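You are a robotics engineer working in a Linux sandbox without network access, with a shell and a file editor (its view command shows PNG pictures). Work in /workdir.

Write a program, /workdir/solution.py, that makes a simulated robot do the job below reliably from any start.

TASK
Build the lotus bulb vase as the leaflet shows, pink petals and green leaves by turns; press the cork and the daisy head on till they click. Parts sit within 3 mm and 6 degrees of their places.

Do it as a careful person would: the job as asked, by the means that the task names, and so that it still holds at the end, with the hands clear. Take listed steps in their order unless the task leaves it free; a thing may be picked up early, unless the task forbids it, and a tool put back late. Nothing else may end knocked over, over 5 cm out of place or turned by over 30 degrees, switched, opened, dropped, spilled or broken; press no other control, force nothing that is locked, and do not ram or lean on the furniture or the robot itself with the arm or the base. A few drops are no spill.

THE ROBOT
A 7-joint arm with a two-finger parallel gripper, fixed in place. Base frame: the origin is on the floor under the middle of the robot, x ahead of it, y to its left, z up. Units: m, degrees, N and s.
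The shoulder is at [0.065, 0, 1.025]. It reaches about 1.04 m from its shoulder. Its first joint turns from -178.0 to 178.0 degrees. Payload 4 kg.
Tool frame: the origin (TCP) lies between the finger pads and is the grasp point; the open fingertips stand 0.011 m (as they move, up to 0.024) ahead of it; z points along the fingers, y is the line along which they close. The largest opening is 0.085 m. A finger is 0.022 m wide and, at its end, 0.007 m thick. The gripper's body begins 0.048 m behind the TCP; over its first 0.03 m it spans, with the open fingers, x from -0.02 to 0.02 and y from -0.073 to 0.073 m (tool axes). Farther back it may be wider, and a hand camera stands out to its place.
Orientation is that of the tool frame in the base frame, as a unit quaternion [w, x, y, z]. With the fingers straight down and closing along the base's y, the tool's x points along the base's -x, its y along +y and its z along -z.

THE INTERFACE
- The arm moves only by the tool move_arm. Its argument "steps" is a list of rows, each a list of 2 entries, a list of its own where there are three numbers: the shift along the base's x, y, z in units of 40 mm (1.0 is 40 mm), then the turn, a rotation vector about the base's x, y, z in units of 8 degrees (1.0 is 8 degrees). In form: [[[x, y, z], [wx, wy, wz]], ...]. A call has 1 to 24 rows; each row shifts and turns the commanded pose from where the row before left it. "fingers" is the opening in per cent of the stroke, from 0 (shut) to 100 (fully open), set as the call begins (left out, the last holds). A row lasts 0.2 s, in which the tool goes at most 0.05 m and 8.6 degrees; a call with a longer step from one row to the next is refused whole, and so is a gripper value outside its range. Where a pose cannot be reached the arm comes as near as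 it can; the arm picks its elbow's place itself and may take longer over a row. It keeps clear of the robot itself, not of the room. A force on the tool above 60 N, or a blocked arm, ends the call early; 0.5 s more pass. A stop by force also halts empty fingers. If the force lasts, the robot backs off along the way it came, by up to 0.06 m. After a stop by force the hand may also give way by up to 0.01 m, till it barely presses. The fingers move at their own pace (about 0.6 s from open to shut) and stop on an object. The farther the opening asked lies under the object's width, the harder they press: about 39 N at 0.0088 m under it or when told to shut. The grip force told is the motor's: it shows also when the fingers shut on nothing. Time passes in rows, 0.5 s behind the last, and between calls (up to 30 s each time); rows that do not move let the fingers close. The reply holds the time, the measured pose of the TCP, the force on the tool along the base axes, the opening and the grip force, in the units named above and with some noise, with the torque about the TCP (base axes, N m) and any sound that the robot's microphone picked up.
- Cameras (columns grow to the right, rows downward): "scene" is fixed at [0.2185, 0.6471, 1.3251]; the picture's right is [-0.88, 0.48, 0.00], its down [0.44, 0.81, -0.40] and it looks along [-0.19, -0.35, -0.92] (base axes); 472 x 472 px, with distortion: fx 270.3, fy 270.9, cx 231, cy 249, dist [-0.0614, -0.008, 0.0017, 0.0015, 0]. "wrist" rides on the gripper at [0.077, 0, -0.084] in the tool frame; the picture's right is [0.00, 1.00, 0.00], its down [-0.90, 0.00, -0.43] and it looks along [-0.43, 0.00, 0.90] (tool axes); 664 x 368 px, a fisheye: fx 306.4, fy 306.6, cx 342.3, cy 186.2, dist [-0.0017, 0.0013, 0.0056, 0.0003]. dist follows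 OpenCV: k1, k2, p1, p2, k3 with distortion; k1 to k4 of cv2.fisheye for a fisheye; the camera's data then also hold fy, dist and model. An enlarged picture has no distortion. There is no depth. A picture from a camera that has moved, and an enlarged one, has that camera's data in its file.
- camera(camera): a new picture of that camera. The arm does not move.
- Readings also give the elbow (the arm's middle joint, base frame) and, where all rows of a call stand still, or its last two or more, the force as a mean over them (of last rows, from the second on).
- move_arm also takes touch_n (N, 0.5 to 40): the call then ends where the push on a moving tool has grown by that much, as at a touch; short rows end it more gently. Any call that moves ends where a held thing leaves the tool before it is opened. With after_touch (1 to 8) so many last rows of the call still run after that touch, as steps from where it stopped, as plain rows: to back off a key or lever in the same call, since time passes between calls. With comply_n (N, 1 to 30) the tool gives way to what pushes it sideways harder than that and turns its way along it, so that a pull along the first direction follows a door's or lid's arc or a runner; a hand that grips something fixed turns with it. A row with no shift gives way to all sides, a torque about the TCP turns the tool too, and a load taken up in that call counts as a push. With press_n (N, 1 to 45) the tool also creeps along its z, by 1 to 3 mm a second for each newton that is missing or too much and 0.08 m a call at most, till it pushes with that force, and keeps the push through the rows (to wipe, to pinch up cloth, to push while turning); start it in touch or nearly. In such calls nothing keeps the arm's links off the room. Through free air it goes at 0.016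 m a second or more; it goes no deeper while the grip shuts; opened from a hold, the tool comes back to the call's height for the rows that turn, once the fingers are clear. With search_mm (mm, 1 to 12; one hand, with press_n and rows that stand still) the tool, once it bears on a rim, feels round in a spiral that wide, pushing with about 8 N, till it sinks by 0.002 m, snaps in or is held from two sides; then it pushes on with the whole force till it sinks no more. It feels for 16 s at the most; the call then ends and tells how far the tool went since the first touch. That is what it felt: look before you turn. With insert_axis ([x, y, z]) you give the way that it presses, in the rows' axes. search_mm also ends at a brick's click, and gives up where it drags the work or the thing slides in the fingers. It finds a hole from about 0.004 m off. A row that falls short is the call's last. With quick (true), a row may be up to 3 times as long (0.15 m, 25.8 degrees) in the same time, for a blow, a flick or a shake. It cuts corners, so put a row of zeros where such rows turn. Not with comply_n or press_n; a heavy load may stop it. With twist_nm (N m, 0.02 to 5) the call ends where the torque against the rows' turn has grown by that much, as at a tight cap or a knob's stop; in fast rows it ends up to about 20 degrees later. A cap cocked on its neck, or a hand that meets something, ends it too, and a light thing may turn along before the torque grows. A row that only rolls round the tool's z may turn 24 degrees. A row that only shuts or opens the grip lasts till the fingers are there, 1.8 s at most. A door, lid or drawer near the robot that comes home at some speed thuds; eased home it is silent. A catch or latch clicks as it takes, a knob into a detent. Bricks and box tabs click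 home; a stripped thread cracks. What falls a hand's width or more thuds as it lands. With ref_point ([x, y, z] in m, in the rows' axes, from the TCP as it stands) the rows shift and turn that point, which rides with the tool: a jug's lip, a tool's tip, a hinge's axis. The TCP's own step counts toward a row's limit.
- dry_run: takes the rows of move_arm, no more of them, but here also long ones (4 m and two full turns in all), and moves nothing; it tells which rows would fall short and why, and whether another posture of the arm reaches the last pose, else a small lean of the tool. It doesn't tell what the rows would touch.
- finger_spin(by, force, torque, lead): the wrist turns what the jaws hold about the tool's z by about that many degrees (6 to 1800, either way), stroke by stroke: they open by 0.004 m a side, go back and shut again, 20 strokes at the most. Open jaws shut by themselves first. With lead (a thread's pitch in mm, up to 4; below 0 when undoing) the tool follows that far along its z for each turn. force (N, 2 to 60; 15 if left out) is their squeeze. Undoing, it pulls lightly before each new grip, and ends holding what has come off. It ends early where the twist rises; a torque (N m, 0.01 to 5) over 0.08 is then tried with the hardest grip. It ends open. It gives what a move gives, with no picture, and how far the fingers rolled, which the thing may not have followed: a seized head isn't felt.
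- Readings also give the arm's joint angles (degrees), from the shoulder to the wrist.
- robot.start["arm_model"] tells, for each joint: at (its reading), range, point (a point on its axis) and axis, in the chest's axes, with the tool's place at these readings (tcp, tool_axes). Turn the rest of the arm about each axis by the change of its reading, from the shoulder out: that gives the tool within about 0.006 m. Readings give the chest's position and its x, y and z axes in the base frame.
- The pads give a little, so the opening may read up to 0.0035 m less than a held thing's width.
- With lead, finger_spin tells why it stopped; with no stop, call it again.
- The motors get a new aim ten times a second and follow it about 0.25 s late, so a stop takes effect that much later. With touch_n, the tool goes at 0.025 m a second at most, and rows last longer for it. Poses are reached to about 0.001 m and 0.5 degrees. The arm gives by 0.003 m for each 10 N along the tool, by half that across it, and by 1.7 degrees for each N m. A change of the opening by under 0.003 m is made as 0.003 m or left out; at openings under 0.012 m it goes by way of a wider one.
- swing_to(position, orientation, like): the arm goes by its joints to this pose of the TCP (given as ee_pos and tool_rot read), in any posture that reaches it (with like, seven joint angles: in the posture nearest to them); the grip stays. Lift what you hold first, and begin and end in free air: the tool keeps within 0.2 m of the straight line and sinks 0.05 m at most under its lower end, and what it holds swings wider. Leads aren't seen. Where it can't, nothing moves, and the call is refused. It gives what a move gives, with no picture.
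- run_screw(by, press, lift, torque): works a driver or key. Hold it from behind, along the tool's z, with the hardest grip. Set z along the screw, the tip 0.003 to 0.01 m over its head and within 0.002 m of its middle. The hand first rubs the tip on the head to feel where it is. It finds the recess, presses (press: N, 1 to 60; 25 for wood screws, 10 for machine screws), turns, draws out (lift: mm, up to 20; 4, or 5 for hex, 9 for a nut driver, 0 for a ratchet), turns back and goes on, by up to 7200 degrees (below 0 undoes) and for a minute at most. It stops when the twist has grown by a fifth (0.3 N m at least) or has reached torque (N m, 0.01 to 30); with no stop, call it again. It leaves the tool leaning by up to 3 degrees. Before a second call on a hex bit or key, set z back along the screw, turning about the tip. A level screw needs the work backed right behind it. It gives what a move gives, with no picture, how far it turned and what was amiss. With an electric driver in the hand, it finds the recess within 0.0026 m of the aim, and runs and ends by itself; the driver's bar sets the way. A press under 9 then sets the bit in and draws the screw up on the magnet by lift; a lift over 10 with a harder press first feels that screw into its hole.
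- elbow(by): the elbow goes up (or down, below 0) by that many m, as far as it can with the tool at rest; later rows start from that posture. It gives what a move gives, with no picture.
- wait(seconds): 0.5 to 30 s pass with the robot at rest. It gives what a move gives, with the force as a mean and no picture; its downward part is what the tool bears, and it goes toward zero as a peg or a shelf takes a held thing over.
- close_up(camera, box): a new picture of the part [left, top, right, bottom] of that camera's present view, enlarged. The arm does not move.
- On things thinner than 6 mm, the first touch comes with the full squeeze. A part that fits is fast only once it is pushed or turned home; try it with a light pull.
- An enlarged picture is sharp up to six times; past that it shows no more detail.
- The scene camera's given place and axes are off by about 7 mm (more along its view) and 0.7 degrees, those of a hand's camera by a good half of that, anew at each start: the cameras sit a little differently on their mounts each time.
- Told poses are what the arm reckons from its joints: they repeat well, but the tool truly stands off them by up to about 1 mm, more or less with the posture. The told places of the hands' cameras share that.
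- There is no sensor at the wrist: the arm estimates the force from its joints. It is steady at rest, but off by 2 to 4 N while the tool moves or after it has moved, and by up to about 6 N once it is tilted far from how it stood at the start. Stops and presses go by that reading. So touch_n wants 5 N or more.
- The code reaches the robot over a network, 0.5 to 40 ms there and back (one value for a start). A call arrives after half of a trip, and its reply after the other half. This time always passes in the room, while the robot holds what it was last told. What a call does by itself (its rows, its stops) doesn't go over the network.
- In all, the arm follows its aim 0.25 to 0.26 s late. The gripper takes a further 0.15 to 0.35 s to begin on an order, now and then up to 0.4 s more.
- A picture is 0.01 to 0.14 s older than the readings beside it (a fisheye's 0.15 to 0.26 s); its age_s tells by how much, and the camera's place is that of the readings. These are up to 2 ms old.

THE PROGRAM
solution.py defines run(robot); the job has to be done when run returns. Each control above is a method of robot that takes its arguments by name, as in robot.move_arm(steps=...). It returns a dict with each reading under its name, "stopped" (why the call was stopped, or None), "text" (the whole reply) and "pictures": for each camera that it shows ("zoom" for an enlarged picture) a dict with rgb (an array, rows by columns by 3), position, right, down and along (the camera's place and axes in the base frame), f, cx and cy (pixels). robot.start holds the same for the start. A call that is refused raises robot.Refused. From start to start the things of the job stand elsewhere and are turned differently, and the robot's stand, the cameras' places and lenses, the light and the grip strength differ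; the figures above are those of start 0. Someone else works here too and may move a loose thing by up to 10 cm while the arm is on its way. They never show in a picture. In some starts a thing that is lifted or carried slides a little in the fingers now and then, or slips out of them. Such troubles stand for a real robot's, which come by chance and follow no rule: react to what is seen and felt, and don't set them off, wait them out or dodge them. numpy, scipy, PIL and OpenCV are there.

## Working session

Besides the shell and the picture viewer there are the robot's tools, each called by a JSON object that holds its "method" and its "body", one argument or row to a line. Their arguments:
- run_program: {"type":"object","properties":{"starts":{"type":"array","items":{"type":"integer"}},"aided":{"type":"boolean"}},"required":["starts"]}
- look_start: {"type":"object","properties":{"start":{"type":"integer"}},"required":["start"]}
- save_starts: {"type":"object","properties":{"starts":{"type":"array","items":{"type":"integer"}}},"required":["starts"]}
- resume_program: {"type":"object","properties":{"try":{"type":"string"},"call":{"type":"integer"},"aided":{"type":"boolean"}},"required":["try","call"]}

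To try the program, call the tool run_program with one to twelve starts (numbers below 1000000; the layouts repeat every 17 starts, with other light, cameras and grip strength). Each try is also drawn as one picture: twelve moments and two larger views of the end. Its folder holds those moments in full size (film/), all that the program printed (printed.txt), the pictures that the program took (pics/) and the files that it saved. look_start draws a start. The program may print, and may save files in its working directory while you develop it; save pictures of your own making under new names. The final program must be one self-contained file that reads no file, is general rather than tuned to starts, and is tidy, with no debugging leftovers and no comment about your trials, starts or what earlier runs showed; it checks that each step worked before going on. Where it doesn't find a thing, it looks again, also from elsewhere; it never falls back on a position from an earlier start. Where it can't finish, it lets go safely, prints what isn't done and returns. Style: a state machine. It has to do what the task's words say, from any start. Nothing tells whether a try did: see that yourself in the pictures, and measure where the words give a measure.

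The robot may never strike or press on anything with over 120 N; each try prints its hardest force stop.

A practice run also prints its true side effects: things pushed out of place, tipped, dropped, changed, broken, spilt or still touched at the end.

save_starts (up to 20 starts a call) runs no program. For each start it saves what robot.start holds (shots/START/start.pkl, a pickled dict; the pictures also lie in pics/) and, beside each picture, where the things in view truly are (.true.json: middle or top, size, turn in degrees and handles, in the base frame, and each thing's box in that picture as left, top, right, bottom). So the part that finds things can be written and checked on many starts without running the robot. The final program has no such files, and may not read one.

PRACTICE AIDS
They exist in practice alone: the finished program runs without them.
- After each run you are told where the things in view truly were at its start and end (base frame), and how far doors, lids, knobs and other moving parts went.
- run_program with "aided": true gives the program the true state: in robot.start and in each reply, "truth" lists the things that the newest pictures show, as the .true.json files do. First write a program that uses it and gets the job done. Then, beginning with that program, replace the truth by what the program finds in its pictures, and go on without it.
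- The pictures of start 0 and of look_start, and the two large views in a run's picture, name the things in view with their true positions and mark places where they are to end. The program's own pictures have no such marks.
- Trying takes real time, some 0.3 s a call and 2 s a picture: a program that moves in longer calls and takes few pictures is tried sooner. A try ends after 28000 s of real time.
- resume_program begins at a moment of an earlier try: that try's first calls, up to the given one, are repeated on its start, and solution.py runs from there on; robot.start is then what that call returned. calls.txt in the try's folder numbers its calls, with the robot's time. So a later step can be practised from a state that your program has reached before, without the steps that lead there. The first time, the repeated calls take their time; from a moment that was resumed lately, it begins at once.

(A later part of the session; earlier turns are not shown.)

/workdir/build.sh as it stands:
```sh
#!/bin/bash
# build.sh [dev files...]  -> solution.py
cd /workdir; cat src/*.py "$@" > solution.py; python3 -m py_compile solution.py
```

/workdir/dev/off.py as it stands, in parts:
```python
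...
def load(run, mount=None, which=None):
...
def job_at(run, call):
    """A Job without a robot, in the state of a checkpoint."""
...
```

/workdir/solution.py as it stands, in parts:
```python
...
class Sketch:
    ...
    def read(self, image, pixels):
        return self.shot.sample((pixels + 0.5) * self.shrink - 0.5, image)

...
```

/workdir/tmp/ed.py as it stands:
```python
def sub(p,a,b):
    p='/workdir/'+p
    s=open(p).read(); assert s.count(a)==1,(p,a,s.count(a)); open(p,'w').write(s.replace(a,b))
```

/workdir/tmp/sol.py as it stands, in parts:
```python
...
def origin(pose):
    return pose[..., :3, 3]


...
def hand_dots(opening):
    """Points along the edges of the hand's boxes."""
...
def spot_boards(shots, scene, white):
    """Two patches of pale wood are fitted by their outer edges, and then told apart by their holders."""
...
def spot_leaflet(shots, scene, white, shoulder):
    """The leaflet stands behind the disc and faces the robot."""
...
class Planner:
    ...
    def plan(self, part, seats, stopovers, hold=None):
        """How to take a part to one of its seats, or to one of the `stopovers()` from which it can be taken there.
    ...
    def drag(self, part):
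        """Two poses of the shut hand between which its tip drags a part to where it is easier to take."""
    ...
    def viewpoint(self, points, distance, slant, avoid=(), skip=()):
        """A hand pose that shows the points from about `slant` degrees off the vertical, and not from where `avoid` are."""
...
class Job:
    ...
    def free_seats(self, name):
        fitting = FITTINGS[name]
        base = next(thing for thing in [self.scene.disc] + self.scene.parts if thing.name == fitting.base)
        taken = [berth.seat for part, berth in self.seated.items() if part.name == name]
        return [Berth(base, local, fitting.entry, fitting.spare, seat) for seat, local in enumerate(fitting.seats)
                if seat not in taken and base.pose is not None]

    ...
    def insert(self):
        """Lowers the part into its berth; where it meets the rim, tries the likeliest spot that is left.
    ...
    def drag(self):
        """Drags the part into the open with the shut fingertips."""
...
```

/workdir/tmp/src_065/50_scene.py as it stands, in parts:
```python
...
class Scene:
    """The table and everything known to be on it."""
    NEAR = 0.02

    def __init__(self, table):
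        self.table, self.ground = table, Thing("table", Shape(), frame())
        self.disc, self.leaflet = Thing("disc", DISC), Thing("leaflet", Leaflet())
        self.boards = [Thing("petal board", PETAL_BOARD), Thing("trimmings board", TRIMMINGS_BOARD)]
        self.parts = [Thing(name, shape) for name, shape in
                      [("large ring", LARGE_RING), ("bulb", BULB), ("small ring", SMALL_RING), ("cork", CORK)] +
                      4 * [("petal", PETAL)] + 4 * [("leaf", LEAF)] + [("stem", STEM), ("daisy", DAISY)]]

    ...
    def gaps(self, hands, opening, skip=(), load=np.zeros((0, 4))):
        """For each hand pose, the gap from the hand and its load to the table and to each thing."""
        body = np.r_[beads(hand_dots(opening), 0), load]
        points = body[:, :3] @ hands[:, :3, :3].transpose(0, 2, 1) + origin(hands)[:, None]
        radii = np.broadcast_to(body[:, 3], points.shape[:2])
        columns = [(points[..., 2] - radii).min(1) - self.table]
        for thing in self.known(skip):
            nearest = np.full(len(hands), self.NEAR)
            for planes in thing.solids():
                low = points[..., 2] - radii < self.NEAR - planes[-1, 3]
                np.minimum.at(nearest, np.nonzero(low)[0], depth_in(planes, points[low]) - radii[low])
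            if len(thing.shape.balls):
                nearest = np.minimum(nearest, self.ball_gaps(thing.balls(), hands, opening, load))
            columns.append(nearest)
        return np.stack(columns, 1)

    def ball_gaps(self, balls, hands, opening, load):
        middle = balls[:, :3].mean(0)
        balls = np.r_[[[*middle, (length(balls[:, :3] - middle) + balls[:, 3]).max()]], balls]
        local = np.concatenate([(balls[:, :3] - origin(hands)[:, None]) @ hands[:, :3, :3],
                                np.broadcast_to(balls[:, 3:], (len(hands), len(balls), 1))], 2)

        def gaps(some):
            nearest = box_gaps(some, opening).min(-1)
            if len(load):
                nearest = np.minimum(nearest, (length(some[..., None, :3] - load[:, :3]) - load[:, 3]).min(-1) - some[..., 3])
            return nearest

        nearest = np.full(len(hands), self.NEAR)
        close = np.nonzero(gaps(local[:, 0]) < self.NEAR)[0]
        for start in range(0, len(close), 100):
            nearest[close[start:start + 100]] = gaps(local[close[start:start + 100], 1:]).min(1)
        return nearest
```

```bash
cd /workdir && cat src/20_arm.py src/30_camera.py; free -m
```

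```text
# --------------------------------------------------------------------------------------- arm

STROKE = 0.085
STILL = [[0.0, 0.0, 0.0], [0.0, 0.0, 0.0]]


def fingertip(opening):
    """How far the fingertips stand ahead of the TCP."""
    return np.sqrt(0.057 ** 2 - (opening / 2 - 0.0047) ** 2) - 0.0327


@lru_cache(None)
def hand_boxes(opening):
    """The hand as boxes in the tool frame: their middles and half sizes.  The first two are the pads."""
    h, tip = opening / 2 / MM, fingertip(opening) / MM
    swung = np.arcsin(37.8 / 57) - np.arcsin((h - 4.7) / 57) - 0.13
    knuckle = np.array([30.6 + 31.8 * np.cos(swung), -83.8 + 31.8 * np.sin(swung)])
    pairs = [(11, h, h + 7, tip - 37.5, tip),
             (8.5, h + 7, h + 13, tip - 40, tip - 5),
             (14, h, h + 22, tip - 58, tip - 36),
             (19, 0.5 * h + 3, h + 14, -80, tip - 42),
             (14, 24, knuckle[0] + 5, -95, knuckle[1])]
    pairs += [(14, y - 12, y + 7, z - 8, z + 8) for y, z in np.linspace([h + 26, tip - 51], knuckle, 4)]
    spans = [s for x, y0, y1, z0, z1 in pairs for s in ((-x, x, y0, y1, z0, z1), (-x, x, -y1, -y0, z0, z1))]
    spans += [(-16, 16, -42, 42, -105, -48), (-37.5, 37.5, -24, 24, -150, -104), (-24, 24, -37.5, 37.5, -150, -104),
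              (-54, -30, -18, 18, -121, -85), (62, 99, -15, 15, -117, -84), (35, 65, -8, 8, -128, -104),
              (30, 80, -47, 47, -168, -140), (-42, 42, -42, 42, -355, -150)]
    spans = np.array(spans).reshape(-1, 3, 2) * MM
    return spans.mean(2), np.abs(np.diff(spans, axis=2)[..., 0]) / 2


@lru_cache(None)
def hand_dots(opening):
    """Points along the edges of the hand's boxes."""
    dots = []
    for middle, half in zip(*hand_boxes(opening)):
        counts = 2 + (half / (4 * MM if middle[2] > -0.04 else 10 * MM)).astype(int)
        grid = np.array(list(product(*[np.linspace(-1, 1, count) for count in counts])))
        dots.append(middle + half * grid[(np.abs(grid) == 1).sum(1) >= 2])
    return np.concatenate(dots)


def box_gaps(balls, opening):
    """The gap between each ball (last axis: x, y, z in the tool frame, and radius) and each box of the hand."""
    middles, halves = hand_boxes(opening)
    beyond = np.abs(balls[..., None, :3] - middles) - halves
    return length(np.maximum(beyond, 0)) + np.minimum(beyond.max(-1), 0) - balls[..., 3:]


class Arm:
    """Sends rows, and keeps the latest readings and the pose that the motors aim at."""

    def __init__(self, robot):
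        self.robot = robot
        model = robot.start["arm_model"]
        joints = np.array(model["point"])
        self.shoulder = np.array(robot.start["chest position"]) + [joints[0, 0], joints[0, 1], joints[1, 2]]
        self.links = length(joints[3] - joints[1]), length(joints[5] - joints[3]), length(model["tcp"] - joints[5])
        self.clicked = False
        self.take(robot.start)
        self.aim = self.pose

    def take(self, reply):
        w, x, y, z = reply["tool_rot"]
        self.pose = frame(Rotation.from_quat([x, y, z, w]).as_matrix(), reply["ee_pos"])
        self.opening = round(reply["grip_width"], 4)
        self.force = np.array(reply["ft_force"])
        self.joints = np.array(reply["joint angles"])
        self.elbow = np.array(reply["elbow"])
        self.stopped = reply["stopped"]
        self.clicked |= any(word in str(reply.get("heard")) for word in ("snap", "click"))

    def send(self, rows, **options):
        self.take(self.robot.move_arm(steps=rows, **options))

    def follow(self, poses, step=0.035, **options):
        """Goes through the poses in straight lines; False if the arm was stopped on the way."""
        rows, last = [], self.aim
        for pose in poses:
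            shift = origin(pose) - origin(last)
            rotation = np.degrees(turn_of(pose[:3, :3] @ last[:3, :3].T))
            count = int(max(length(shift) / step, length(rotation) / 7.0)) + 1
            rows += [[(shift / count / 0.04).tolist(), (rotation / count / 8.0).tolist()]] * count
            last = pose
        for start in range(0, len(rows), 24):
            self.send(rows[start:start + 24], **options)
            if self.stopped:
                self.aim = self.pose
                return False
        distance, angle = gap(last, self.pose)
        if distance > 3 * MM or angle > 1.5:
            self.aim = self.pose
        else:
            miss = turn_of(self.pose[:3, :3] @ last[:3, :3].T)
            self.aim = frame(spin(0.4 * miss) @ last[:3, :3], origin(last) + 0.4 * (origin(self.pose) - origin(last)))
        return True

    def settle(self, pose, back, tolerance, point=(0.0, 0.0, 0.0)):
        """Comes at `pose` from the side `back` until, for all the joints' friction, a point of the hand is on its line."""
        for _ in range(7):
            miss = place(self.pose, point) - place(pose, point)
            if length(miss - 0.8 * back * (miss @ back)) < tolerance and gap(self.pose, pose)[1] < 0.7:
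                return
            if not self.follow([shifted(pose, 3.9 * MM * back), pose], step=MM, touch_n=9):
                return

    def grip(self, opening):
        self.send([STILL] * 3, fingers=float(np.clip(100 * opening / STROKE, 0, 100)))

    def push(self, axis, force, travel):
        """Pushes until a click, this force or this travel, then eases off; the hand is kept on its line as the arm gives."""
        start, unloaded = self.pose, self.force

        def creep(by):
            miss = origin(start) - origin(self.pose)
            shift = 0.85 * (miss - axis * (miss @ axis)) + by * axis
            rotation = 0.6 * turn_of(start[:3, :3] @ self.pose[:3, :3].T)
            self.send([[(shift / 0.04).tolist(), (np.degrees(rotation) / 8.0).tolist()], STILL, STILL])
            self.aim = self.pose if self.stopped else frame(spin(rotation) @ self.aim[:3, :3], origin(self.aim) + shift)
            return (unloaded - self.force) @ axis

        for _ in range(45):
            if creep(2 * MM) > force or self.clicked or self.stopped or (origin(self.pose) - origin(start)) @ axis > travel:
                break
        for _ in range(40):
            if creep(-2.5 * MM) < 2 or (origin(self.pose) - origin(start)) @ axis < 0:
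                break

    def rest(self):
        self.take(self.robot.wait(seconds=0.5))

    def unfold(self, pose):
        """Swings through free air to a pose, and into the posture that `posture` reckons with."""
        x, y, z, w = Rotation.from_matrix(pose[:3, :3]).as_quat()
        like = [float(azimuth(origin(pose) - self.shoulder)), 10, 0, 90, 0, 50, 0]
        with suppress(self.robot.Refused):
            self.take(self.robot.swing_to(position=origin(pose).tolist(), orientation=[w, x, y, z], like=like))
            self.aim = self.pose

    def raise_elbow(self):
        """Brings the elbow back up where it has strayed."""
        if length(self.posture(self.pose)[0] - self.elbow) > 0.06:
            self.take(self.robot.elbow(by=0.3))
            self.aim = self.pose

    def posture(self, poses):
        """For hand poses, with the elbow up: its place, its bend, and the wrist's twist, flex and roll."""
        upper, fore, hand = self.links
        z, side = axis_of(poses), poses[..., :3, 0]
        wrist = origin(poses) - hand * z
        offset = wrist - self.shoulder
        outward = unit(offset * [1, 1, 0])
        bend = np.arccos(np.clip((length(offset) ** 2 - upper ** 2 - fore ** 2) / (2 * upper * fore), -1, 1))
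        raised = np.radians(between(offset, UP)) - np.arctan2(fore * np.sin(bend), upper + fore * np.cos(bend))
        elbow = self.shoulder + upper * (np.sin(raised)[..., None] * outward + np.cos(raised)[..., None] * UP)
        forearm = unit(wrist - elbow)
        hinge = unit(np.cross(forearm, z))
        roll = np.degrees(np.arctan2((side * hinge).sum(-1), (side * np.cross(z, hinge)).sum(-1)))
        return elbow, np.degrees(bend), between(hinge, np.cross(UP, outward)), between(forearm, z), roll

    def ease(self, poses):
        """Degrees that the joints have to spare at these poses; below zero a pose is out of reach."""
        _, bend, twist, flex, roll = self.posture(poses)
        return np.min([bend - 18, 138 - bend, 115 - twist, flex - 14, 110 - flex, 170 - np.abs(roll)], 0)


# ------------------------------------------------------------------------------------ camera

NOMINAL_MOUNT = frame(np.stack([[0, 1, 0], unit([-0.9026, 0, -0.4305]), unit([-0.4305, 0, 0.9026])], 1),
                      [0.0767, 0.0, -0.0846])


class Camera:
    """The hand camera.  Its place on the hand is refined by `calibrate`."""

    def __init__(self, arm):
        self.arm = arm
        self.mount = NOMINAL_MOUNT
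        self.lens = arm.robot.start["pictures"]["wrist"]

    def pixels(self, points):
        """Fisheye pixels of points given in the camera's axes."""
        radius = np.maximum(length(points[..., :2]), 1e-9)
        angle = np.arctan2(radius, points[..., 2])
        bent = angle * np.polyval(list(self.lens["dist"][::-1]) + [1], angle ** 2)
        return self.lens["f"] * points[..., :2] * (bent / radius)[..., None] + [self.lens["cx"], self.lens["cy"]]

    def past_fingers(self, points, opening, margin=0.7 * MM):
        """Which points, given in the tool frame, the fingers leave in view."""
        middles, halves = hand_boxes(opening)
        near, eye = middles[:, 2] > -0.08, origin(self.mount)
        ray = (points - eye)[:, None] + 1e-12
        low = (middles[near] - halves[near] - margin - eye) / ray
        high = (middles[near] + halves[near] + margin - eye) / ray
        enter, leave = np.minimum(low, high).max(2), np.maximum(low, high).min(2)
        return ~((enter < leave) & (enter < 1) & (leave > 0)).any(1)

    def wide(self):
        return Shot(self, self.arm.robot.camera(camera="wrist")["pictures"]["wrist"])

    def box(self, point, radius):
        """The square of the present view that holds what lies within `radius` of a point."""
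        seen = place(inverse(self.arm.pose @ self.mount), point)
        height, width = self.lens["rgb"].shape[:2]
        half = int(np.clip(self.lens["f"] * np.arctan(radius / length(seen)), 45, height // 2))
        u, v = np.clip(self.pixels(seen), half, [width - half, height - half]).astype(int).tolist()
        return [u - half, v - half, u + half, v + half]

    def enlarge(self, box):
        return Shot(self, self.arm.robot.close_up(camera="wrist", box=box)["pictures"]["zoom"])

    def zoom(self, point, radius):
        return self.enlarge(self.box(point, radius))

    def calibrate(self, shots, sightings):
        """Finds the mount with which all sightings of one level thing agree; returns the thing's pose."""
        seen = [inverse(shot.pose) @ pose for shot, pose in zip(shots, sightings)]

        def unpack(x):
            return NOMINAL_MOUNT @ frame(spin(x[3:6]), x[:3]), frame(spin(x[9] * UP), x[6:9])

        def misfit(x):
            mount, thing = unpack(x)
            misses = [inverse(thing) @ shot.hand @ mount @ pose for shot, pose in zip(shots, seen)]
            return np.concatenate([np.r_[origin(m), 0.08 * turn_of(m[:3, :3])] for m in misses] + [0.02 * x[:3]]) / MM

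        guess = np.r_[np.zeros(6), origin(sightings[0]), np.radians(azimuth(sightings[0][:3, 0]))]
        result = least_squares(misfit, guess, loss="soft_l1", f_scale=0.4, x_scale=MM)
        if np.std(result.fun) > 0.6:
            raise Setback("the views of the disc disagree")
        self.mount, thing = unpack(result.x)
        return thing


class Shot:
    """One picture, with the hand's pose and opening at the time.

    `echoes` are the same cut-out taken with the hand elsewhere: only what rides with the hand has edges in all of them.
    """

    def __init__(self, camera, picture):
        self.camera = camera
        self.rgb = np.asarray(picture["rgb"])
        self.image = cv2.GaussianBlur(self.rgb.astype(np.float32), (0, 0), 0.9)
        self.size = np.array(self.rgb.shape[1::-1])
        self.fisheye = picture.get("model") == "fisheye"
        self.focal, self.centre = picture["f"], np.array([picture["cx"], picture["cy"]])
        told = np.stack([picture["right"], picture["down"], picture["along"]], 1)
        self.hand = frame(spin(turn_of(told @ NOMINAL_MOUNT[:3, :3].T)), origin(camera.arm.pose))
        self.opening, self.mask, self.echoes = camera.arm.opening, None, []

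    @property
    def pose(self):
        return self.hand @ self.camera.mount

    @property
    def eye(self):
        return origin(self.pose)

    def project(self, points):
        seen = place(inverse(self.pose), points)
        if self.fisheye:
            return self.camera.pixels(seen)
        return self.focal * seen[..., :2] / np.maximum(seen[..., 2:], 1e-4) + self.centre

    def ray(self, pixels):
        flat = (np.asarray(pixels, float) - self.centre) / self.focal
        if self.fisheye:
            angle = np.maximum(length(flat), 1e-9)[..., None]
            flat = flat * np.tan(np.minimum(angle, 1.5)) / angle
        return unit(np.concatenate([flat, np.ones_like(flat[..., :1])], -1) @ self.pose[:3, :3].T)

    def at_height(self, pixels, height):
        ray = self.ray(pixels)
        return self.eye + ray * (height - self.eye[2]) / np.minimum(ray[..., 2:], -1e-3)

    def scale(self, point):
        """Pixels per metre at a point."""
        return self.focal / length(point - self.eye)

    def sample(self, pixels, image=None):
        image = self.image if image is None else image
        flat = pixels.reshape(-1, 2).astype(np.float32)
        grid = np.pad(flat, ((0, -len(flat) % 512), (0, 0))).reshape(-1, 512, 2)
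        values = cv2.remap(image, grid, None, cv2.INTER_LINEAR, borderMode=cv2.BORDER_REPLICATE)
        return values.reshape((-1,) + image.shape[2:])[:len(flat)].reshape(pixels.shape[:-1] + image.shape[2:])

    def sees(self, points, margin=0.7 * MM):
        """Which points are inside the picture and not behind the fingers."""
        pixels = self.project(points)
        inside = (pixels > 4).all(1) & (pixels < self.size - 5).all(1)
        return inside & self.camera.past_fingers(place(inverse(self.hand), points), self.opening, margin)

    def unhidden(self):
        """A picture that is 1 where the view passes the fingers, and 0 on them and at the rim."""
        if self.mask is None:
            pixels = np.moveaxis(np.mgrid[2:self.size[1]:6, 2:self.size[0]:6][::-1], 0, -1)
            seen = self.sees(self.eye + self.ray(pixels.reshape(-1, 2)), 2 * MM).reshape(pixels.shape[:2])
            self.mask = cv2.resize(seen.astype(np.float32), tuple(self.size.tolist()), interpolation=cv2.INTER_NEAREST)
            self.mask[-3:], self.mask[:, -3:] = 0, 0
        return self.mask

    def edges(self, points, outwards, reach, tint=None):
        """The strongest edge near each point, searched across the outline: pixel, normal and strength."""
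        pixels = self.project(points)
        normal = unit(outwards)
        offsets = np.arange(-reach - 1, reach + 1.01, 0.5)
        line = pixels[:, None] + offsets[:, None] * normal[:, None]
        beside = 1.5 * normal[:, None, ::-1] * [1, -1]
        slope = np.inf
        for image in [self.image] + self.echoes:
            colours = np.mean([self.sample(line + side * beside, image) for side in (-1, 0, 1)], 0)
            if tint is None:
                slope = np.minimum(slope, length(colours[:, 2:] - colours[:, :-2]))
            else:
                slope = np.minimum(slope, 100 * np.maximum(tint(colours[:, :-2]) - tint(colours[:, 2:]), 0))
        offsets = offsets[1:-1]
        peaks = (slope[:, 1:-1] >= slope[:, :-2]) & (slope[:, 1:-1] >= slope[:, 2:])
        merit = np.sqrt(slope[:, 1:-1]) * peaks * np.exp(-0.5 * (offsets[1:-1] / reach) ** 2)
        best, rows = np.argmax(merit, 1) + 1, np.arange(len(points))
        before, top, after = slope[rows, best - 1], slope[rows, best], slope[rows, best + 1]
        offset = offsets[best] + 0.5 * np.clip(0.5 * (before - after) / np.minimum(before - 2 * top + after, -1e-6), -1, 1)
        return pixels + offset[:, None] * normal, normal, top * (merit.max(1) > 0)

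    def outline(self, shape, pose, screen=None):
        """The shape's visible edge points in its own frame, and the picture directions across them."""
        points, tangents, outwards = shape.outline(place(inverse(pose), self.eye))
        seen = self.sees(place(pose, points))
        if screen is not None:
            seen &= ~screen(place(pose, points), self.eye)
        points, tangents, outwards = points[seen], tangents[seen], outwards[seen]
        pixels = self.project(place(pose, points))
        across = unit(self.project(place(pose, points + 1e-4 * tangents)) - pixels)[:, ::-1] * [1, -1]
        side = ((self.project(place(pose, points + 1e-4 * outwards)) - pixels) * across).sum(1)
        return points, across * np.where(side < 0, -1, 1)[:, None]


def fit(shape, guess, shots, slack, about=None, screen=None, reaches=(2.0, 1.0, 0.5, 0.3)):
    """Moves a shape until its outline lies on the pictures' edges.

    `slack` is how far the guess may be off: mm along, then degrees round, the axes of the frame `about`.
    `screen(points, eye)` tells which points other things hide.  `reaches` are the search widths in mm.
    Returns the pose and the share of the outline that was found.
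    """
    about = guess if about is None else about
    held = inverse(about) @ guess
    stiffness = 1 / np.r_[np.multiply(slack[:3], MM), np.radians(slack[3:]), 0.05 * MM] ** 2
    change, support = np.zeros(7), 0.0

    def moved(by):
        return about @ frame(spin(by[3:6]), by[:3]) @ held

    for reach in reaches:
        found, total, pose = [], 0, moved(change)
        for shot in shots:
            points, across = shot.outline(shape, pose, screen)
            total += len(points)
            if len(points):
                scale = shot.scale(origin(pose)) * MM
                pixels, normal, strength = shot.edges(place(pose, points), across, max(reach * scale, 2.5),
                                                      shape.tint if reach > 0.6 else None)
                keep = strength > 3.0
                found.append((shot, points[keep], pixels[keep], normal[keep], max(scale, 4.0)))
        if sum(len(f[1]) for f in found) < 12:
            return guess, 0.0

        def misses(by):
            """In mm across the outline; the last entry of `by` lets all edges lie a little outside it."""
            return by[6] / MM + np.concatenate([((shot.project(place(moved(by), points)) - pixels) * normal).sum(1) / scale
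                                                for shot, points, pixels, normal, scale in found])

        miss = misses(change)
        slopes = np.stack([(misses(change + nudge) - miss) / 1e-5 for nudge in 1e-5 * np.eye(7)], 1)
        step = np.zeros(7)
        for spread in reach * np.array([0.8, 0.5, 0.3, 0.2, 0.2]):
            weight = 0.1 / spread ** 2 / (1 + ((miss + slopes @ step) / spread) ** 2) ** 2
            step = -np.linalg.solve(slopes.T @ (slopes * weight[:, None]) + np.diag(stiffness),
                                    slopes.T @ (weight * miss) + stiffness * change)
        change = change + step
        support = np.sum(np.abs(miss + slopes @ step) < 0.2) / total
    return moved(change), support
               total        used        free      shared  buff/cache   available
Mem:            3987         403        3271          13         582        3583
Swap:              0           0           0
```

```bash
cd /workdir && cat > tmp/mem.py <<'E'
import sys; sys.path.insert(0,'/workdir/dev')
import resource
from off import *
import tracemalloc
print('after import', resource.getrusage(0).ru_maxrss//1024)
run='runs/066_start207'
job=job_at(run,100); sc=job.scene
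tracemalloc.start()
def peak(name,f):
    tracemalloc.reset_peak(); a=tracemalloc.get_traced_memory()[0]; t=time.time()
    try: r=f()
    except Setback as e: r=e
    print(name,'peak %.0f MB'%((tracemalloc.get_traced_memory()[1]-a)/1e6),'%.1fs'%(time.time()-t),'rss',resource.getrusage(0).ru_maxrss//1024); return r
sh=load(run,job.camera.mount,range(1,20)); wide=[s for s in sh.values() if s.fisheye][:3]
print(len(hand_dots(0.04)))
peak('boards',lambda:spot_boards(wide,sc,job.lookout.white))
peak('leaflet',lambda:spot_leaflet(wide,sc,job.lookout.white,job.arm.shoulder))
peak('view',lambda:job.planner.viewpoint(origin(sc.disc.pose)[None],.25,33))
for p in sc.parts:
    if p.pose is not None and p not in job.seated:
        job.part=p
        peak('plan '+p.name,lambda:job.planner.plan(p,job.free_seats(p.name),job.stopovers))
peak('drag',lambda:job.planner.drag(p))
E
python3 tmp/mem.py
```

```text
after import 93
720
boards peak 19 MB 4.1s rss 244
leaflet peak 15 MB 0.5s rss 245
view peak 18 MB 0.1s rss 248
plan bulb peak 22 MB 0.6s rss 252
plan small ring peak 11 MB 0.2s rss 252
plan cork peak 50 MB 1.1s rss 288
plan petal peak 14 MB 0.6s rss 288
plan petal peak 11 MB 0.6s rss 288
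plan petal peak 14 MB 0.6s rss 288
plan petal peak 11 MB 0.5s rss 288
plan leaf peak 14 MB 0.8s rss 288
plan leaf peak 14 MB 0.7s rss 288
plan leaf peak 14 MB 0.7s rss 288
plan leaf peak 14 MB 0.6s rss 288
plan stem peak 132 MB 2.4s rss 380
plan daisy peak 9 MB 0.2s rss 380
drag peak 124 MB 24.8s rss 380
```

```bash
cd /workdir/tmp && cat ed.py && cat > e1.py <<'E'
from ed import sub
sub('src/50_scene.py','''    NEAR = 0.02
''','''    NEAR, BATCH = 0.02, 100
''')
sub('src/50_scene.py','''to each thing."""
        body =''','''to each thing."""
        if len(hands) > self.BATCH:
            return np.concatenate([self.gaps(hands[at:at + self.BATCH], opening, skip, load) for at in range(0, len(hands), self.BATCH)])
        body =''')
sub('src/50_scene.py','''        close = np.nonzero(gaps(local[:, 0]) < self.NEAR)[0]
        for start in range(0, len(close), 100):
            nearest[close[start:start + 100]] = gaps(local[close[start:start + 100], 1:]).min(1)
        return nearest''','''        close = gaps(local[:, 0]) < self.NEAR
        if close.any():
            nearest[close] = gaps(local[close, 1:]).min(1)
        return nearest''')
E
python3 e1.py; cd .. && python3 tmp/mem.py
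```

```text
def sub(p,a,b):
    p='/workdir/'+p
    s=open(p).read(); assert s.count(a)==1,(p,a,s.count(a)); open(p,'w').write(s.replace(a,b))
after import 93
720
boards peak 19 MB 5.3s rss 245
leaflet peak 15 MB 0.6s rss 245
view peak 8 MB 0.2s rss 246
plan bulb peak 11 MB 0.8s rss 247
plan small ring peak 11 MB 0.2s rss 247
plan cork peak 25 MB 1.2s rss 256
plan petal peak 14 MB 0.6s rss 256
plan petal peak 10 MB 0.6s rss 256
plan petal peak 14 MB 0.8s rss 256
plan petal peak 11 MB 0.6s rss 256
plan leaf peak 14 MB 0.7s rss 256
plan leaf peak 14 MB 0.7s rss 256
plan leaf peak 14 MB 0.7s rss 256
plan leaf peak 14 MB 0.7s rss 256
plan stem peak 17 MB 2.5s rss 256
plan daisy peak 9 MB 0.2s rss 256
drag peak 13 MB 23.1s rss 256
```

```bash
cd /workdir && ./build.sh && python3 -c "import ast;ast.parse(open('solution.py').read())" && wc -l solution.py && awk 'length>138' solution.py | wc -l && cp -r src tmp/src_068
```

```text
2302 solution.py
1
```

{"method": "run_program", "body": {
  "starts": [122,123,124,127,128,129,130,131,132,133]
}}

```text
start 122: the program ran to its end; ended at 883 s after 539 calls; force stops 0; side effects: none; picture: runs/068_start122/film.png
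truly, at the start (base frame, m): slotted lotus disc middle [0.547, 0.317, 0.774], turned -41.0 degrees; pink craft stick petal middle [0.273, 0.476, 0.812], turned 41.0 degrees; green craft stick leaf middle [0.337, 0.402, 0.801], turned 41.0 degrees; pink craft stick petal middle [0.366, 0.491, 0.812], turned 41.0 degrees; green craft stick leaf middle [0.305, 0.44, 0.801], turned 41.0 degrees; pink craft stick petal middle [0.371, 0.363, 0.812], turned 41.0 degrees; green craft stick leaf middle [0.332, 0.53, 0.801], turned 41.0 degrees; pink craft stick petal middle [0.432, 0.415, 0.812], turned 41.0 degrees; green craft stick leaf middle [0.398, 0.455, 0.801], turned 41.0 degrees; large pearl ring middle [0.587, 0.11, 0.779], turned -46.0 degrees; dabbed bulb middle [0.688, 0.251, 0.823], turned -145.0 degrees; small pearl ring middle [0.636, 0.06, 0.778], turned -46.0 degrees; flower stem middle [0.725, 0.14, 0.807], turned -46.0 degrees; cork middle [0.646, -0.047, 0.779], turned -32.0 degrees; daisy head middle [0.747, 0.016, 0.779], turned -40.0 degrees; petal board middle [0.351, 0.447, 0.769], turned -49.0 degrees
truly, at the end (base frame, m): slotted lotus disc middle [0.547, 0.317, 0.774], turned -40.0 degrees; pink craft stick petal middle [0.587, 0.365, 0.807], turned -40.0 degrees; green craft stick leaf middle [0.542, 0.375, 0.797], turned -175.0 degrees; pink craft stick petal middle [0.498, 0.357, 0.807], turned 50.0 degrees; green craft stick leaf middle [0.489, 0.312, 0.797], turned 95.0 degrees; pink craft stick petal middle [0.595, 0.276, 0.807], turned 50.0 degrees; green craft stick leaf middle [0.605, 0.322, 0.797], turned -85.0 degrees; pink craft stick petal middle [0.506, 0.269, 0.807], turned -40.0 degrees; green craft stick leaf middle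 [0.552, 0.259, 0.797], turned 5.0 degrees; dabbed bulb middle [0.546, 0.317, 0.833], turned -134.0 degrees; small pearl ring middle [0.546, 0.317, 0.857], turned -27.0 degrees; flower stem middle [0.547, 0.317, 0.921], turned -15.0 degrees; cork middle [0.546, 0.317, 0.889], turned 7.0 degrees; daisy head middle [0.547, 0.317, 0.963], turned -12.0 degrees; petal board middle [0.351, 0.447, 0.769], turned -49.0 degrees; trimmings board middle [0.664, 0.095, 0.77], turned -46.0 degrees
The vase is built.

start 123: the program ran to its end; ended at 931 s after 560 calls; force stops 0; side effects: none; picture: runs/068_start123/film.png
truly, at the start (base frame, m): slotted lotus disc middle [0.42, 0.47, 0.774], turned -47.0 degrees; pink craft stick petal middle [0.155, 0.682, 0.812], turned 34.0 degrees; green craft stick leaf middle [0.21, 0.601, 0.801], turned 34.0 degrees; pink craft stick petal middle [0.25, 0.686, 0.812], turned 34.0 degrees; green craft stick leaf middle [0.182, 0.642, 0.801], turned 34.0 degrees; pink craft stick petal middle [0.239, 0.558, 0.812], turned 34.0 degrees; green craft stick leaf middle [0.22, 0.729, 0.801], turned 34.0 degrees; pink craft stick petal middle [0.306, 0.603, 0.812], turned 34.0 degrees; green craft stick leaf middle [0.277, 0.646, 0.801], turned 34.0 degrees; large pearl ring middle [0.479, 0.307, 0.779], turned -48.0 degrees; dabbed bulb middle [0.56, 0.374, 0.825], turned -48.0 degrees; small pearl ring middle [0.526, 0.255, 0.778], turned -48.0 degrees; flower stem middle [0.618, 0.332, 0.807], turned -48.0 degrees; cork middle [0.553, 0.141, 0.779], turned -14.0 degrees; daisy head middle [0.718, 0.334, 0.771], turned -32.0 degrees; trimmings board middle [0.556, 0.289, 0.77], turned -48.0 degrees
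truly, at the end (base frame, m): slotted lotus disc middle [0.42, 0.47, 0.774], turned -47.0 degrees; pink craft stick petal middle [0.374, 0.427, 0.807], turned 133.0 degrees; green craft stick leaf middle [0.418, 0.412, 0.797], turned -2.0 degrees; pink craft stick petal middle [0.466, 0.514, 0.807], turned -47.0 degrees; green craft stick leaf middle [0.362, 0.473, 0.797], turned 88.0 degrees; pink craft stick petal middle [0.377, 0.517, 0.807], turned 43.0 degrees; green craft stick leaf middle [0.423, 0.529, 0.797], turned -2.0 degrees; pink craft stick petal middle [0.463, 0.425, 0.807], turned -137.0 degrees; green craft stick leaf middle [0.478, 0.468, 0.797], turned 88.0 degrees; large pearl ring middle [0.42, 0.471, 0.784], turned -40.0 degrees; dabbed bulb middle [0.42, 0.471, 0.833], turned -39.0 degrees; small pearl ring middle [0.42, 0.471, 0.857], turned -27.0 degrees; flower stem middle [0.42, 0.471, 0.921], turned -24.0 degrees; cork middle [0.42, 0.471, 0.889], turned 21.0 degrees; daisy head middle [0.42, 0.471, 0.963], turned -32.0 degrees; trimmings board middle [0.556, 0.289, 0.77], turned -48.0 degrees
The vase is built.

start 124: the program ran to its end; ended at 900 s after 537 calls; force stops 0; side effects: none; picture: runs/068_start124/film.png
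truly, at the start (base frame, m): slotted lotus disc middle [0.506, 0.338, 0.774], turned -49.0 degrees; pink craft stick petal middle [0.206, 0.471, 0.812], turned 51.0 degrees; green craft stick leaf middle [0.282, 0.41, 0.801], turned 51.0 degrees; pink craft stick petal middle [0.295, 0.502, 0.812], turned 51.0 degrees; green craft stick leaf middle [0.243, 0.441, 0.801], turned 51.0 degrees; pink craft stick petal middle [0.323, 0.377, 0.812], turned 51.0 degrees; green craft stick leaf middle [0.255, 0.535, 0.801], turned 51.0 degrees; pink craft stick petal middle [0.373, 0.44, 0.812], turned 51.0 degrees; green craft stick leaf middle [0.332, 0.472, 0.801], turned 51.0 degrees; large pearl ring middle [0.524, 0.121, 0.779], turned -46.0 degrees; dabbed bulb middle [0.602, 0.191, 0.825], turned -46.0 degrees; small pearl ring middle [0.572, 0.071, 0.778], turned -46.0 degrees; flower stem middle [0.662, 0.151, 0.807], turned -46.0 degrees; cork middle [0.584, -0.013, 0.779], turned -67.0 degrees; daisy head middle [0.65, 0.049, 0.779], turned -46.0 degrees; trimmings board middle [0.601, 0.106, 0.77], turned -46.0 degrees
truly, at the end (base frame, m): slotted lotus disc middle [0.506, 0.338, 0.774], turned -49.0 degrees; pink craft stick petal middle [0.553, 0.38, 0.807], turned -49.0 degrees; green craft stick leaf middle [0.447, 0.343, 0.797], turned 86.0 degrees; pink craft stick petal middle [0.464, 0.386, 0.807], turned 41.0 degrees; green craft stick leaf middle [0.564, 0.334, 0.797], turned 86.0 degrees; pink craft stick petal middle [0.458, 0.297, 0.807], turned 131.0 degrees; green craft stick leaf middle [0.51, 0.396, 0.797], turned 176.0 degrees; pink craft stick petal middle [0.547, 0.291, 0.807], turned -139.0 degrees; green craft stick leaf middle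 [0.501, 0.28, 0.797], turned -4.0 degrees; large pearl ring middle [0.506, 0.339, 0.784], turned -27.0 degrees; dabbed bulb middle [0.505, 0.338, 0.833], turned -30.0 degrees; small pearl ring middle [0.505, 0.338, 0.857], turned -46.0 degrees; flower stem middle [0.506, 0.339, 0.921], turned -26.0 degrees; cork middle [0.505, 0.338, 0.889], turned -27.0 degrees; daisy head middle [0.507, 0.339, 0.963], turned -4.0 degrees; lotus leaflet middle [0.622, 0.532, 0.893], turned -41.0 degrees
The vase is built.

start 127: the program ran to its end; ended at 918 s after 541 calls; force stops 0; side effects: none; picture: runs/068_start127/film.png
truly, at the start (base frame, m): slotted lotus disc middle [0.431, 0.393, 0.774], turned -44.0 degrees; pink craft stick petal middle [0.197, 0.572, 0.812], turned 43.0 degrees; green craft stick leaf middle [0.263, 0.499, 0.801], turned 43.0 degrees; pink craft stick petal middle [0.289, 0.589, 0.812], turned 43.0 degrees; green craft stick leaf middle [0.229, 0.536, 0.801], turned 43.0 degrees; pink craft stick petal middle [0.298, 0.461, 0.812], turned 43.0 degrees; green craft stick leaf middle [0.254, 0.627, 0.801], turned 43.0 degrees; pink craft stick petal middle [0.357, 0.515, 0.812], turned 43.0 degrees; green craft stick leaf middle [0.322, 0.554, 0.801], turned 43.0 degrees; large pearl ring middle [0.489, 0.228, 0.779], turned -45.0 degrees; dabbed bulb middle [0.74, 0.368, 0.787], turned -18.0 degrees; small pearl ring middle [0.539, 0.179, 0.778], turned -45.0 degrees; flower stem middle [0.628, 0.26, 0.807], turned -45.0 degrees; cork middle [0.719, 0.179, 0.772], turned -6.0 degrees; daisy head middle [0.437, 0.168, 0.779], turned 61.0 degrees; petal board middle [0.276, 0.545, 0.769], turned -47.0 degrees
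truly, at the end (base frame, m): slotted lotus disc middle [0.431, 0.393, 0.774], turned -44.0 degrees; pink craft stick petal middle [0.475, 0.438, 0.807], turned -44.0 degrees; green craft stick leaf middle [0.373, 0.391, 0.797], turned 91.0 degrees; pink craft stick petal middle [0.387, 0.348, 0.807], turned -44.0 degrees; green craft stick leaf middle [0.489, 0.394, 0.797], turned 91.0 degrees; pink craft stick petal middle [0.386, 0.436, 0.807], turned 46.0 degrees; green craft stick leaf middle [0.43, 0.451, 0.797], turned 1.0 degrees; pink craft stick petal middle [0.476, 0.349, 0.807], turned 46.0 degrees; green craft stick leaf middle [0.432, 0.334, 0.797], turned 1.0 degrees; large pearl ring middle [0.431, 0.393, 0.784], turned 24.0 degrees; dabbed bulb middle [0.43, 0.393, 0.833], turned 42.0 degrees; small pearl ring middle [0.43, 0.393, 0.857], turned -86.0 degrees; flower stem middle [0.431, 0.393, 0.921], turned -27.0 degrees; cork middle [0.43, 0.393, 0.889], turned 156.0 degrees; daisy head middle [0.431, 0.393, 0.964], turned 84.0 degrees; trimmings board middle [0.567, 0.214, 0.77], turned -45.0 degrees
truly, parts that move: tweezers arm turns from 0 (shut) to 4 (open) degrees: -0 at the start, -0 to -0 on the way, -0 at the end
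The vase is built.

start 128: the program ran to its end; ended at 961 s after 574 calls; force stops 0; side effects: none; picture: runs/068_start128/film.png
truly, at the start (base frame, m): slotted lotus disc middle [0.369, 0.339, 0.774], turned -40.0 degrees; pink craft stick petal middle [0.069, 0.515, 0.812], turned 52.0 degrees; green craft stick leaf middle [0.146, 0.455, 0.801], turned 52.0 degrees; pink craft stick petal middle [0.157, 0.547, 0.812], turned 52.0 degrees; green craft stick leaf middle [0.106, 0.486, 0.801], turned 52.0 degrees; pink craft stick petal middle [0.187, 0.423, 0.812], turned 52.0 degrees; green craft stick leaf middle [0.116, 0.579, 0.801], turned 52.0 degrees; pink craft stick petal middle [0.236, 0.486, 0.812], turned 52.0 degrees; green craft stick leaf middle [0.195, 0.518, 0.801], turned 52.0 degrees; large pearl ring middle [0.417, 0.161, 0.779], turned -45.0 degrees; dabbed bulb middle [0.495, 0.232, 0.825], turned -45.0 degrees; small pearl ring middle [0.467, 0.111, 0.778], turned -45.0 degrees; flower stem middle [0.555, 0.192, 0.807], turned -45.0 degrees; cork middle [0.508, 0.01, 0.779], turned -39.0 degrees; daisy head middle [0.545, 0.09, 0.779], turned -45.0 degrees; trimmings board middle [0.495, 0.147, 0.77], turned -45.0 degrees
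truly, at the end (base frame, m): slotted lotus disc middle [0.369, 0.34, 0.774], turned -39.0 degrees; pink craft stick petal middle [0.33, 0.291, 0.808], turned -39.0 degrees; green craft stick leaf middle [0.428, 0.345, 0.797], turned -84.0 degrees; pink craft stick petal middle [0.418, 0.299, 0.807], turned 51.0 degrees; green craft stick leaf middle [0.364, 0.398, 0.797], turned 6.0 degrees; pink craft stick petal middle [0.409, 0.388, 0.807], turned -39.0 degrees; green craft stick leaf middle [0.311, 0.334, 0.797], turned 96.0 degrees; pink craft stick petal middle [0.321, 0.379, 0.807], turned 51.0 degrees; green craft stick leaf middle [0.375, 0.282, 0.797], turned -174.0 degrees; dabbed bulb middle [0.369, 0.339, 0.833], turned -16.0 degrees; small pearl ring middle [0.369, 0.34, 0.857], turned 39.0 degrees; flower stem middle [0.369, 0.339, 0.921], turned -30.0 degrees; cork middle [0.369, 0.339, 0.889], turned 15.0 degrees; daisy head middle [0.369, 0.339, 0.963], turned -9.0 degrees; lotus leaflet middle [0.476, 0.617, 0.893], turned -41.0 degrees; trimmings board middle [0.495, 0.147, 0.77], turned -45.0 degrees
Setback: the petal touched too early
Setback: the petal touched too early
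The vase is built.

start 129: the program ran to its end; ended at 1063 s after 641 calls; force stops 0; side effects: none; picture: runs/068_start129/film.png
truly, at the start (base frame, m): slotted lotus disc middle [0.413, 0.372, 0.774], turned -132.0 degrees; pink craft stick petal middle [0.131, 0.561, 0.812], turned 53.0 degrees; green craft stick leaf middle [0.209, 0.502, 0.801], turned 53.0 degrees; pink craft stick petal middle [0.219, 0.594, 0.812], turned 53.0 degrees; green craft stick leaf middle [0.169, 0.532, 0.801], turned 53.0 degrees; pink craft stick petal middle [0.25, 0.47, 0.812], turned 53.0 degrees; green craft stick leaf middle [0.178, 0.626, 0.801], turned 53.0 degrees; pink craft stick petal middle [0.299, 0.534, 0.812], turned 53.0 degrees; green craft stick leaf middle [0.257, 0.565, 0.801], turned 53.0 degrees; large pearl ring middle [0.46, 0.198, 0.779], turned -45.0 degrees; dabbed bulb middle [0.537, 0.269, 0.825], turned -45.0 degrees; small pearl ring middle [0.509, 0.149, 0.778], turned -45.0 degrees; flower stem middle [0.597, 0.23, 0.807], turned -45.0 degrees; cork middle [0.648, 0.284, 0.772], turned 153.0 degrees; daisy head middle [0.53, 0.026, 0.779], turned 57.0 degrees; petal board middle [0.213, 0.549, 0.769], turned -37.0 degrees
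truly, at the end (base frame, m): slotted lotus disc middle [0.413, 0.371, 0.774], turned -132.0 degrees; pink craft stick petal middle [0.371, 0.325, 0.807], turned 138.0 degrees; green craft stick leaf middle [0.355, 0.368, 0.797], turned -87.0 degrees; pink craft stick petal middle [0.367, 0.414, 0.807], turned 48.0 degrees; green craft stick leaf middle [0.416, 0.313, 0.797], turned -177.0 degrees; pink craft stick petal middle [0.46, 0.329, 0.807], turned 48.0 degrees; green craft stick leaf middle [0.471, 0.374, 0.797], turned -87.0 degrees; pink craft stick petal middle [0.455, 0.418, 0.807], turned 138.0 degrees; green craft stick leaf middle [0.41, 0.43, 0.797], turned 3.0 degrees; large pearl ring middle [0.413, 0.37, 0.784], turned -20.0 degrees; dabbed bulb middle [0.413, 0.371, 0.833], turned -35.0 degrees; small pearl ring middle [0.413, 0.371, 0.857], turned -40.0 degrees; flower stem middle [0.413, 0.371, 0.921], turned -23.0 degrees; cork middle [0.413, 0.371, 0.889], turned -155.0 degrees; daisy head middle [0.414, 0.372, 0.964], turned 92.0 degrees; trimmings board middle [0.537, 0.184, 0.77], turned -45.0 degrees
Setback: the daisy does not go in
The vase is built.

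start 130: the program ran to its end; ended at 904 s after 543 calls; force stops 0; side effects: none; picture: runs/068_start130/film.png
truly, at the start (base frame, m): slotted lotus disc middle [0.491, 0.338, 0.774], turned -47.0 degrees; pink craft stick petal middle [0.219, 0.482, 0.812], turned 44.0 degrees; green craft stick leaf middle [0.288, 0.412, 0.801], turned 44.0 degrees; pink craft stick petal middle [0.311, 0.502, 0.812], turned 44.0 degrees; green craft stick leaf middle [0.253, 0.448, 0.801], turned 44.0 degrees; pink craft stick petal middle [0.324, 0.374, 0.812], turned 44.0 degrees; green craft stick leaf middle [0.275, 0.539, 0.801], turned 44.0 degrees; pink craft stick petal middle [0.381, 0.43, 0.812], turned 44.0 degrees; green craft stick leaf middle [0.345, 0.467, 0.801], turned 44.0 degrees; large pearl ring middle [0.523, 0.121, 0.779], turned -45.0 degrees; dabbed bulb middle [0.602, 0.191, 0.825], turned -45.0 degrees; small pearl ring middle [0.572, 0.071, 0.778], turned -45.0 degrees; flower stem middle [0.661, 0.152, 0.807], turned -45.0 degrees; cork middle [0.673, 0.051, 0.779], turned -107.0 degrees; daisy head middle [0.701, 0.203, 0.771], turned -134.0 degrees; trimmings board middle [0.601, 0.106, 0.77], turned -45.0 degrees
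truly, at the end (base frame, m): slotted lotus disc middle [0.491, 0.338, 0.774], turned -47.0 degrees; pink craft stick petal middle [0.537, 0.381, 0.807], turned -47.0 degrees; green craft stick leaf middle [0.433, 0.34, 0.797], turned 88.0 degrees; pink craft stick petal middle [0.448, 0.384, 0.807], turned 43.0 degrees; green craft stick leaf middle [0.493, 0.396, 0.797], turned -2.0 degrees; pink craft stick petal middle [0.534, 0.292, 0.807], turned -137.0 degrees; green craft stick leaf middle [0.55, 0.336, 0.797], turned -92.0 degrees; pink craft stick petal middle [0.446, 0.295, 0.807], turned -47.0 degrees; green craft stick leaf middle [0.489, 0.28, 0.797], turned -2.0 degrees; large pearl ring middle [0.491, 0.338, 0.784], turned -25.0 degrees; dabbed bulb middle [0.492, 0.338, 0.833], turned -31.0 degrees; small pearl ring middle [0.492, 0.338, 0.857], turned -38.0 degrees; flower stem middle [0.491, 0.338, 0.921], turned -16.0 degrees; cork middle [0.492, 0.338, 0.889], turned -116.0 degrees; daisy head middle [0.492, 0.338, 0.963], turned -122.0 degrees; petal board middle [0.299, 0.457, 0.769], turned -46.0 degrees
The vase is built.

start 131: the program ran to its end; ended at 883 s after 531 calls; force stops 0; side effects: none; picture: runs/068_start131/film.png
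truly, at the start (base frame, m): slotted lotus disc middle [0.467, 0.298, 0.774], turned 137.0 degrees; pink craft stick petal middle [0.182, 0.47, 0.812], turned 46.0 degrees; green craft stick leaf middle [0.252, 0.401, 0.801], turned 46.0 degrees; pink craft stick petal middle [0.273, 0.492, 0.812], turned 46.0 degrees; green craft stick leaf middle [0.216, 0.436, 0.801], turned 46.0 degrees; pink craft stick petal middle [0.289, 0.365, 0.812], turned 46.0 degrees; green craft stick leaf middle [0.236, 0.528, 0.801], turned 46.0 degrees; pink craft stick petal middle [0.345, 0.422, 0.812], turned 46.0 degrees; green craft stick leaf middle [0.308, 0.459, 0.801], turned 46.0 degrees; large pearl ring middle [0.524, 0.105, 0.779], turned -42.0 degrees; dabbed bulb middle [0.598, 0.179, 0.825], turned -42.0 degrees; small pearl ring middle [0.576, 0.058, 0.778], turned -42.0 degrees; flower stem middle [0.66, 0.143, 0.807], turned -42.0 degrees; cork middle [0.669, 0.203, 0.779], turned 31.0 degrees; daisy head middle [0.423, 0.103, 0.771], turned -7.0 degrees; petal board middle [0.262, 0.447, 0.769], turned -44.0 degrees
truly, at the end (base frame, m): slotted lotus disc middle [0.467, 0.298, 0.774], turned 137.0 degrees; pink craft stick petal middle [0.425, 0.252, 0.807], turned -43.0 degrees; green craft stick leaf middle [0.469, 0.24, 0.797], turned -178.0 degrees; pink craft stick petal middle [0.51, 0.344, 0.807], turned -43.0 degrees; green craft stick leaf middle [0.526, 0.3, 0.797], turned 92.0 degrees; pink craft stick petal middle [0.421, 0.341, 0.807], turned 47.0 degrees; green craft stick leaf middle [0.409, 0.296, 0.797], turned 92.0 degrees; pink craft stick petal middle [0.513, 0.255, 0.807], turned 47.0 degrees; green craft stick leaf middle [0.465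, 0.356, 0.797], turned 2.0 degrees; large pearl ring middle [0.467, 0.298, 0.784], turned -7.0 degrees; dabbed bulb middle [0.467, 0.298, 0.833], turned -26.0 degrees; small pearl ring middle [0.467, 0.298, 0.857], turned -22.0 degrees; flower stem middle [0.467, 0.298, 0.921], turned -11.0 degrees; cork middle [0.467, 0.298, 0.889], turned 40.0 degrees; daisy head middle [0.468, 0.298, 0.963], turned 65.0 degrees; lotus leaflet middle [0.575, 0.581, 0.893], turned -43.0 degrees
The vase is built.

start 132: the program ran to its end; ended at 1586 s after 942 calls; force stops 0; side effects: lotus petal3 on the floor; picture: runs/068_start132/film.png
truly, at the start (base frame, m): slotted lotus disc middle [0.462, 0.424, 0.774], turned -53.0 degrees; pink craft stick petal middle [0.202, 0.586, 0.812], turned 48.0 degrees; green craft stick leaf middle [0.274, 0.52, 0.801], turned 48.0 degrees; pink craft stick petal middle [0.293, 0.611, 0.812], turned 48.0 degrees; green craft stick leaf middle [0.237, 0.554, 0.801], turned 48.0 degrees; pink craft stick petal middle [0.313, 0.485, 0.812], turned 48.0 degrees; green craft stick leaf middle [0.254, 0.646, 0.801], turned 48.0 degrees; pink craft stick petal middle [0.367, 0.544, 0.812], turned 48.0 degrees; green craft stick leaf middle [0.328, 0.579, 0.801], turned 48.0 degrees; large pearl ring middle [0.53, 0.269, 0.779], turned -45.0 degrees; dabbed bulb middle [0.784, 0.419, 0.786], turned -65.0 degrees; small pearl ring middle [0.58, 0.219, 0.778], turned -45.0 degrees; flower stem middle [0.668, 0.301, 0.807], turned -45.0 degrees; cork middle [0.771, 0.233, 0.772], turned -125.0 degrees; daisy head middle [0.498, 0.182, 0.779], turned -120.0 degrees; petal board middle [0.283, 0.566, 0.769], turned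 -42.0 degrees
truly, at the end (base frame, m): slotted lotus disc middle [0.462, 0.425, 0.774], turned -53.0 degrees; pink craft stick petal middle [0.512, 0.463, 0.807], turned 127.0 degrees; green craft stick leaf middle [0.453, 0.367, 0.797], turned 172.0 degrees; pink craft stick petal middle [0.424, 0.475, 0.807], turned 37.0 degrees; pink craft stick petal middle [0.5, 0.374, 0.807], turned 37.0 degrees; green craft stick leaf middle [0.254, 0.647, 0.801], turned 48.0 degrees; pink craft stick petal middle [0.412, 0.387, 0.807], turned 127.0 degrees; green craft stick leaf middle [0.404, 0.433, 0.797], turned 82.0 degrees; large pearl ring middle [0.461, 0.424, 0.784], turned 3.0 degrees; dabbed bulb middle [0.462, 0.425, 0.833], turned 55.0 degrees; small pearl ring middle [0.462, 0.425, 0.857], turned -96.0 degrees; flower stem middle [0.668, 0.301, 0.807], turned -45.0 degrees; cork middle [0.462, 0.425, 0.889], turned -84.0 degrees; daisy head middle [0.498, 0.182, 0.779], turned -120.0 degrees; petal board middle [0.283, 0.566, 0.769], turned -42.0 degrees; trimmings board middle [0.608, 0.255, 0.77], turned -45.0 degrees
truly, parts that move: tweezers arm turns from 0 (shut) to 4 (open) degrees: -0 at the start, -0 to -0 on the way, -0 at the end
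Setback: the cork does not go in
Setback: the hand did not get where it should (stopped in row 6: the held thing left the tool; the commanded pose is now the measured one)
Setback: the leaf is nowhere to be seen
Setback: the leaf is nowhere to be seen
Setback: the leaf is nowhere to be seen
Not done: leaf, leaf, stem, daisy.

start 133: the program ran to its end; ended at 1026 s after 577 calls; force stops 0; side effects: none; picture: runs/068_start133/film.png
truly, at the start (base frame, m): slotted lotus disc middle [0.392, 0.357, 0.774], turned -38.0 degrees; pink craft stick petal middle [0.143, 0.573, 0.812], turned 46.0 degrees; green craft stick leaf middle [0.213, 0.505, 0.801], turned 46.0 degrees; pink craft stick petal middle [0.235, 0.595, 0.812], turned 46.0 degrees; green craft stick leaf middle [0.177, 0.54, 0.801], turned 46.0 degrees; pink craft stick petal middle [0.25, 0.468, 0.812], turned 46.0 degrees; green craft stick leaf middle [0.198, 0.632, 0.801], turned 46.0 degrees; pink craft stick petal middle [0.306, 0.525, 0.812], turned 46.0 degrees; green craft stick leaf middle [0.269, 0.562, 0.801], turned 46.0 degrees; large pearl ring middle [0.453, 0.2, 0.779], turned -45.0 degrees; dabbed bulb middle [0.682, 0.366, 0.786], turned -53.0 degrees; small pearl ring middle [0.502, 0.15, 0.778], turned -45.0 degrees; flower stem middle [0.591, 0.231, 0.807], turned -45.0 degrees; cork middle [0.38, 0.168, 0.779], turned -129.0 degrees; daisy head middle [0.488, 0.032, 0.771], turned 159.0 degrees; trimmings board middle [0.531, 0.185, 0.77], turned -45.0 degrees
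truly, at the end (base frame, m): slotted lotus disc middle [0.392, 0.357, 0.774], turned -38.0 degrees; pink craft stick petal middle [0.353, 0.308, 0.807], turned -38.0 degrees; green craft stick leaf middle [0.45, 0.363, 0.797], turned 97.0 degrees; pink craft stick petal middle [0.441, 0.318, 0.807], turned -128.0 degrees; green craft stick leaf middle [0.385, 0.415, 0.797], turned -173.0 degrees; pink craft stick petal middle [0.431, 0.406, 0.807], turned -38.0 degrees; green craft stick leaf middle [0.334, 0.351, 0.797], turned -83.0 degrees; pink craft stick petal middle [0.343, 0.397, 0.807], turned -128.0 degrees; green craft stick leaf middle [0.399, 0.299, 0.797], turned -173.0 degrees; large pearl ring middle [0.391, 0.357, 0.784], turned 0.0 degrees; dabbed bulb middle [0.392, 0.357, 0.833], turned 37.0 degrees; small pearl ring middle [0.392, 0.357, 0.857], turned -75.0 degrees; flower stem middle [0.393, 0.358, 0.921], turned -24.0 degrees; cork middle [0.392, 0.357, 0.889], turned -119.0 degrees; daisy head middle [0.393, 0.358, 0.963], turned -158.0 degrees; lotus leaflet middle [0.545, 0.6, 0.893], turned -46.0 degrees
The vase is built.
```

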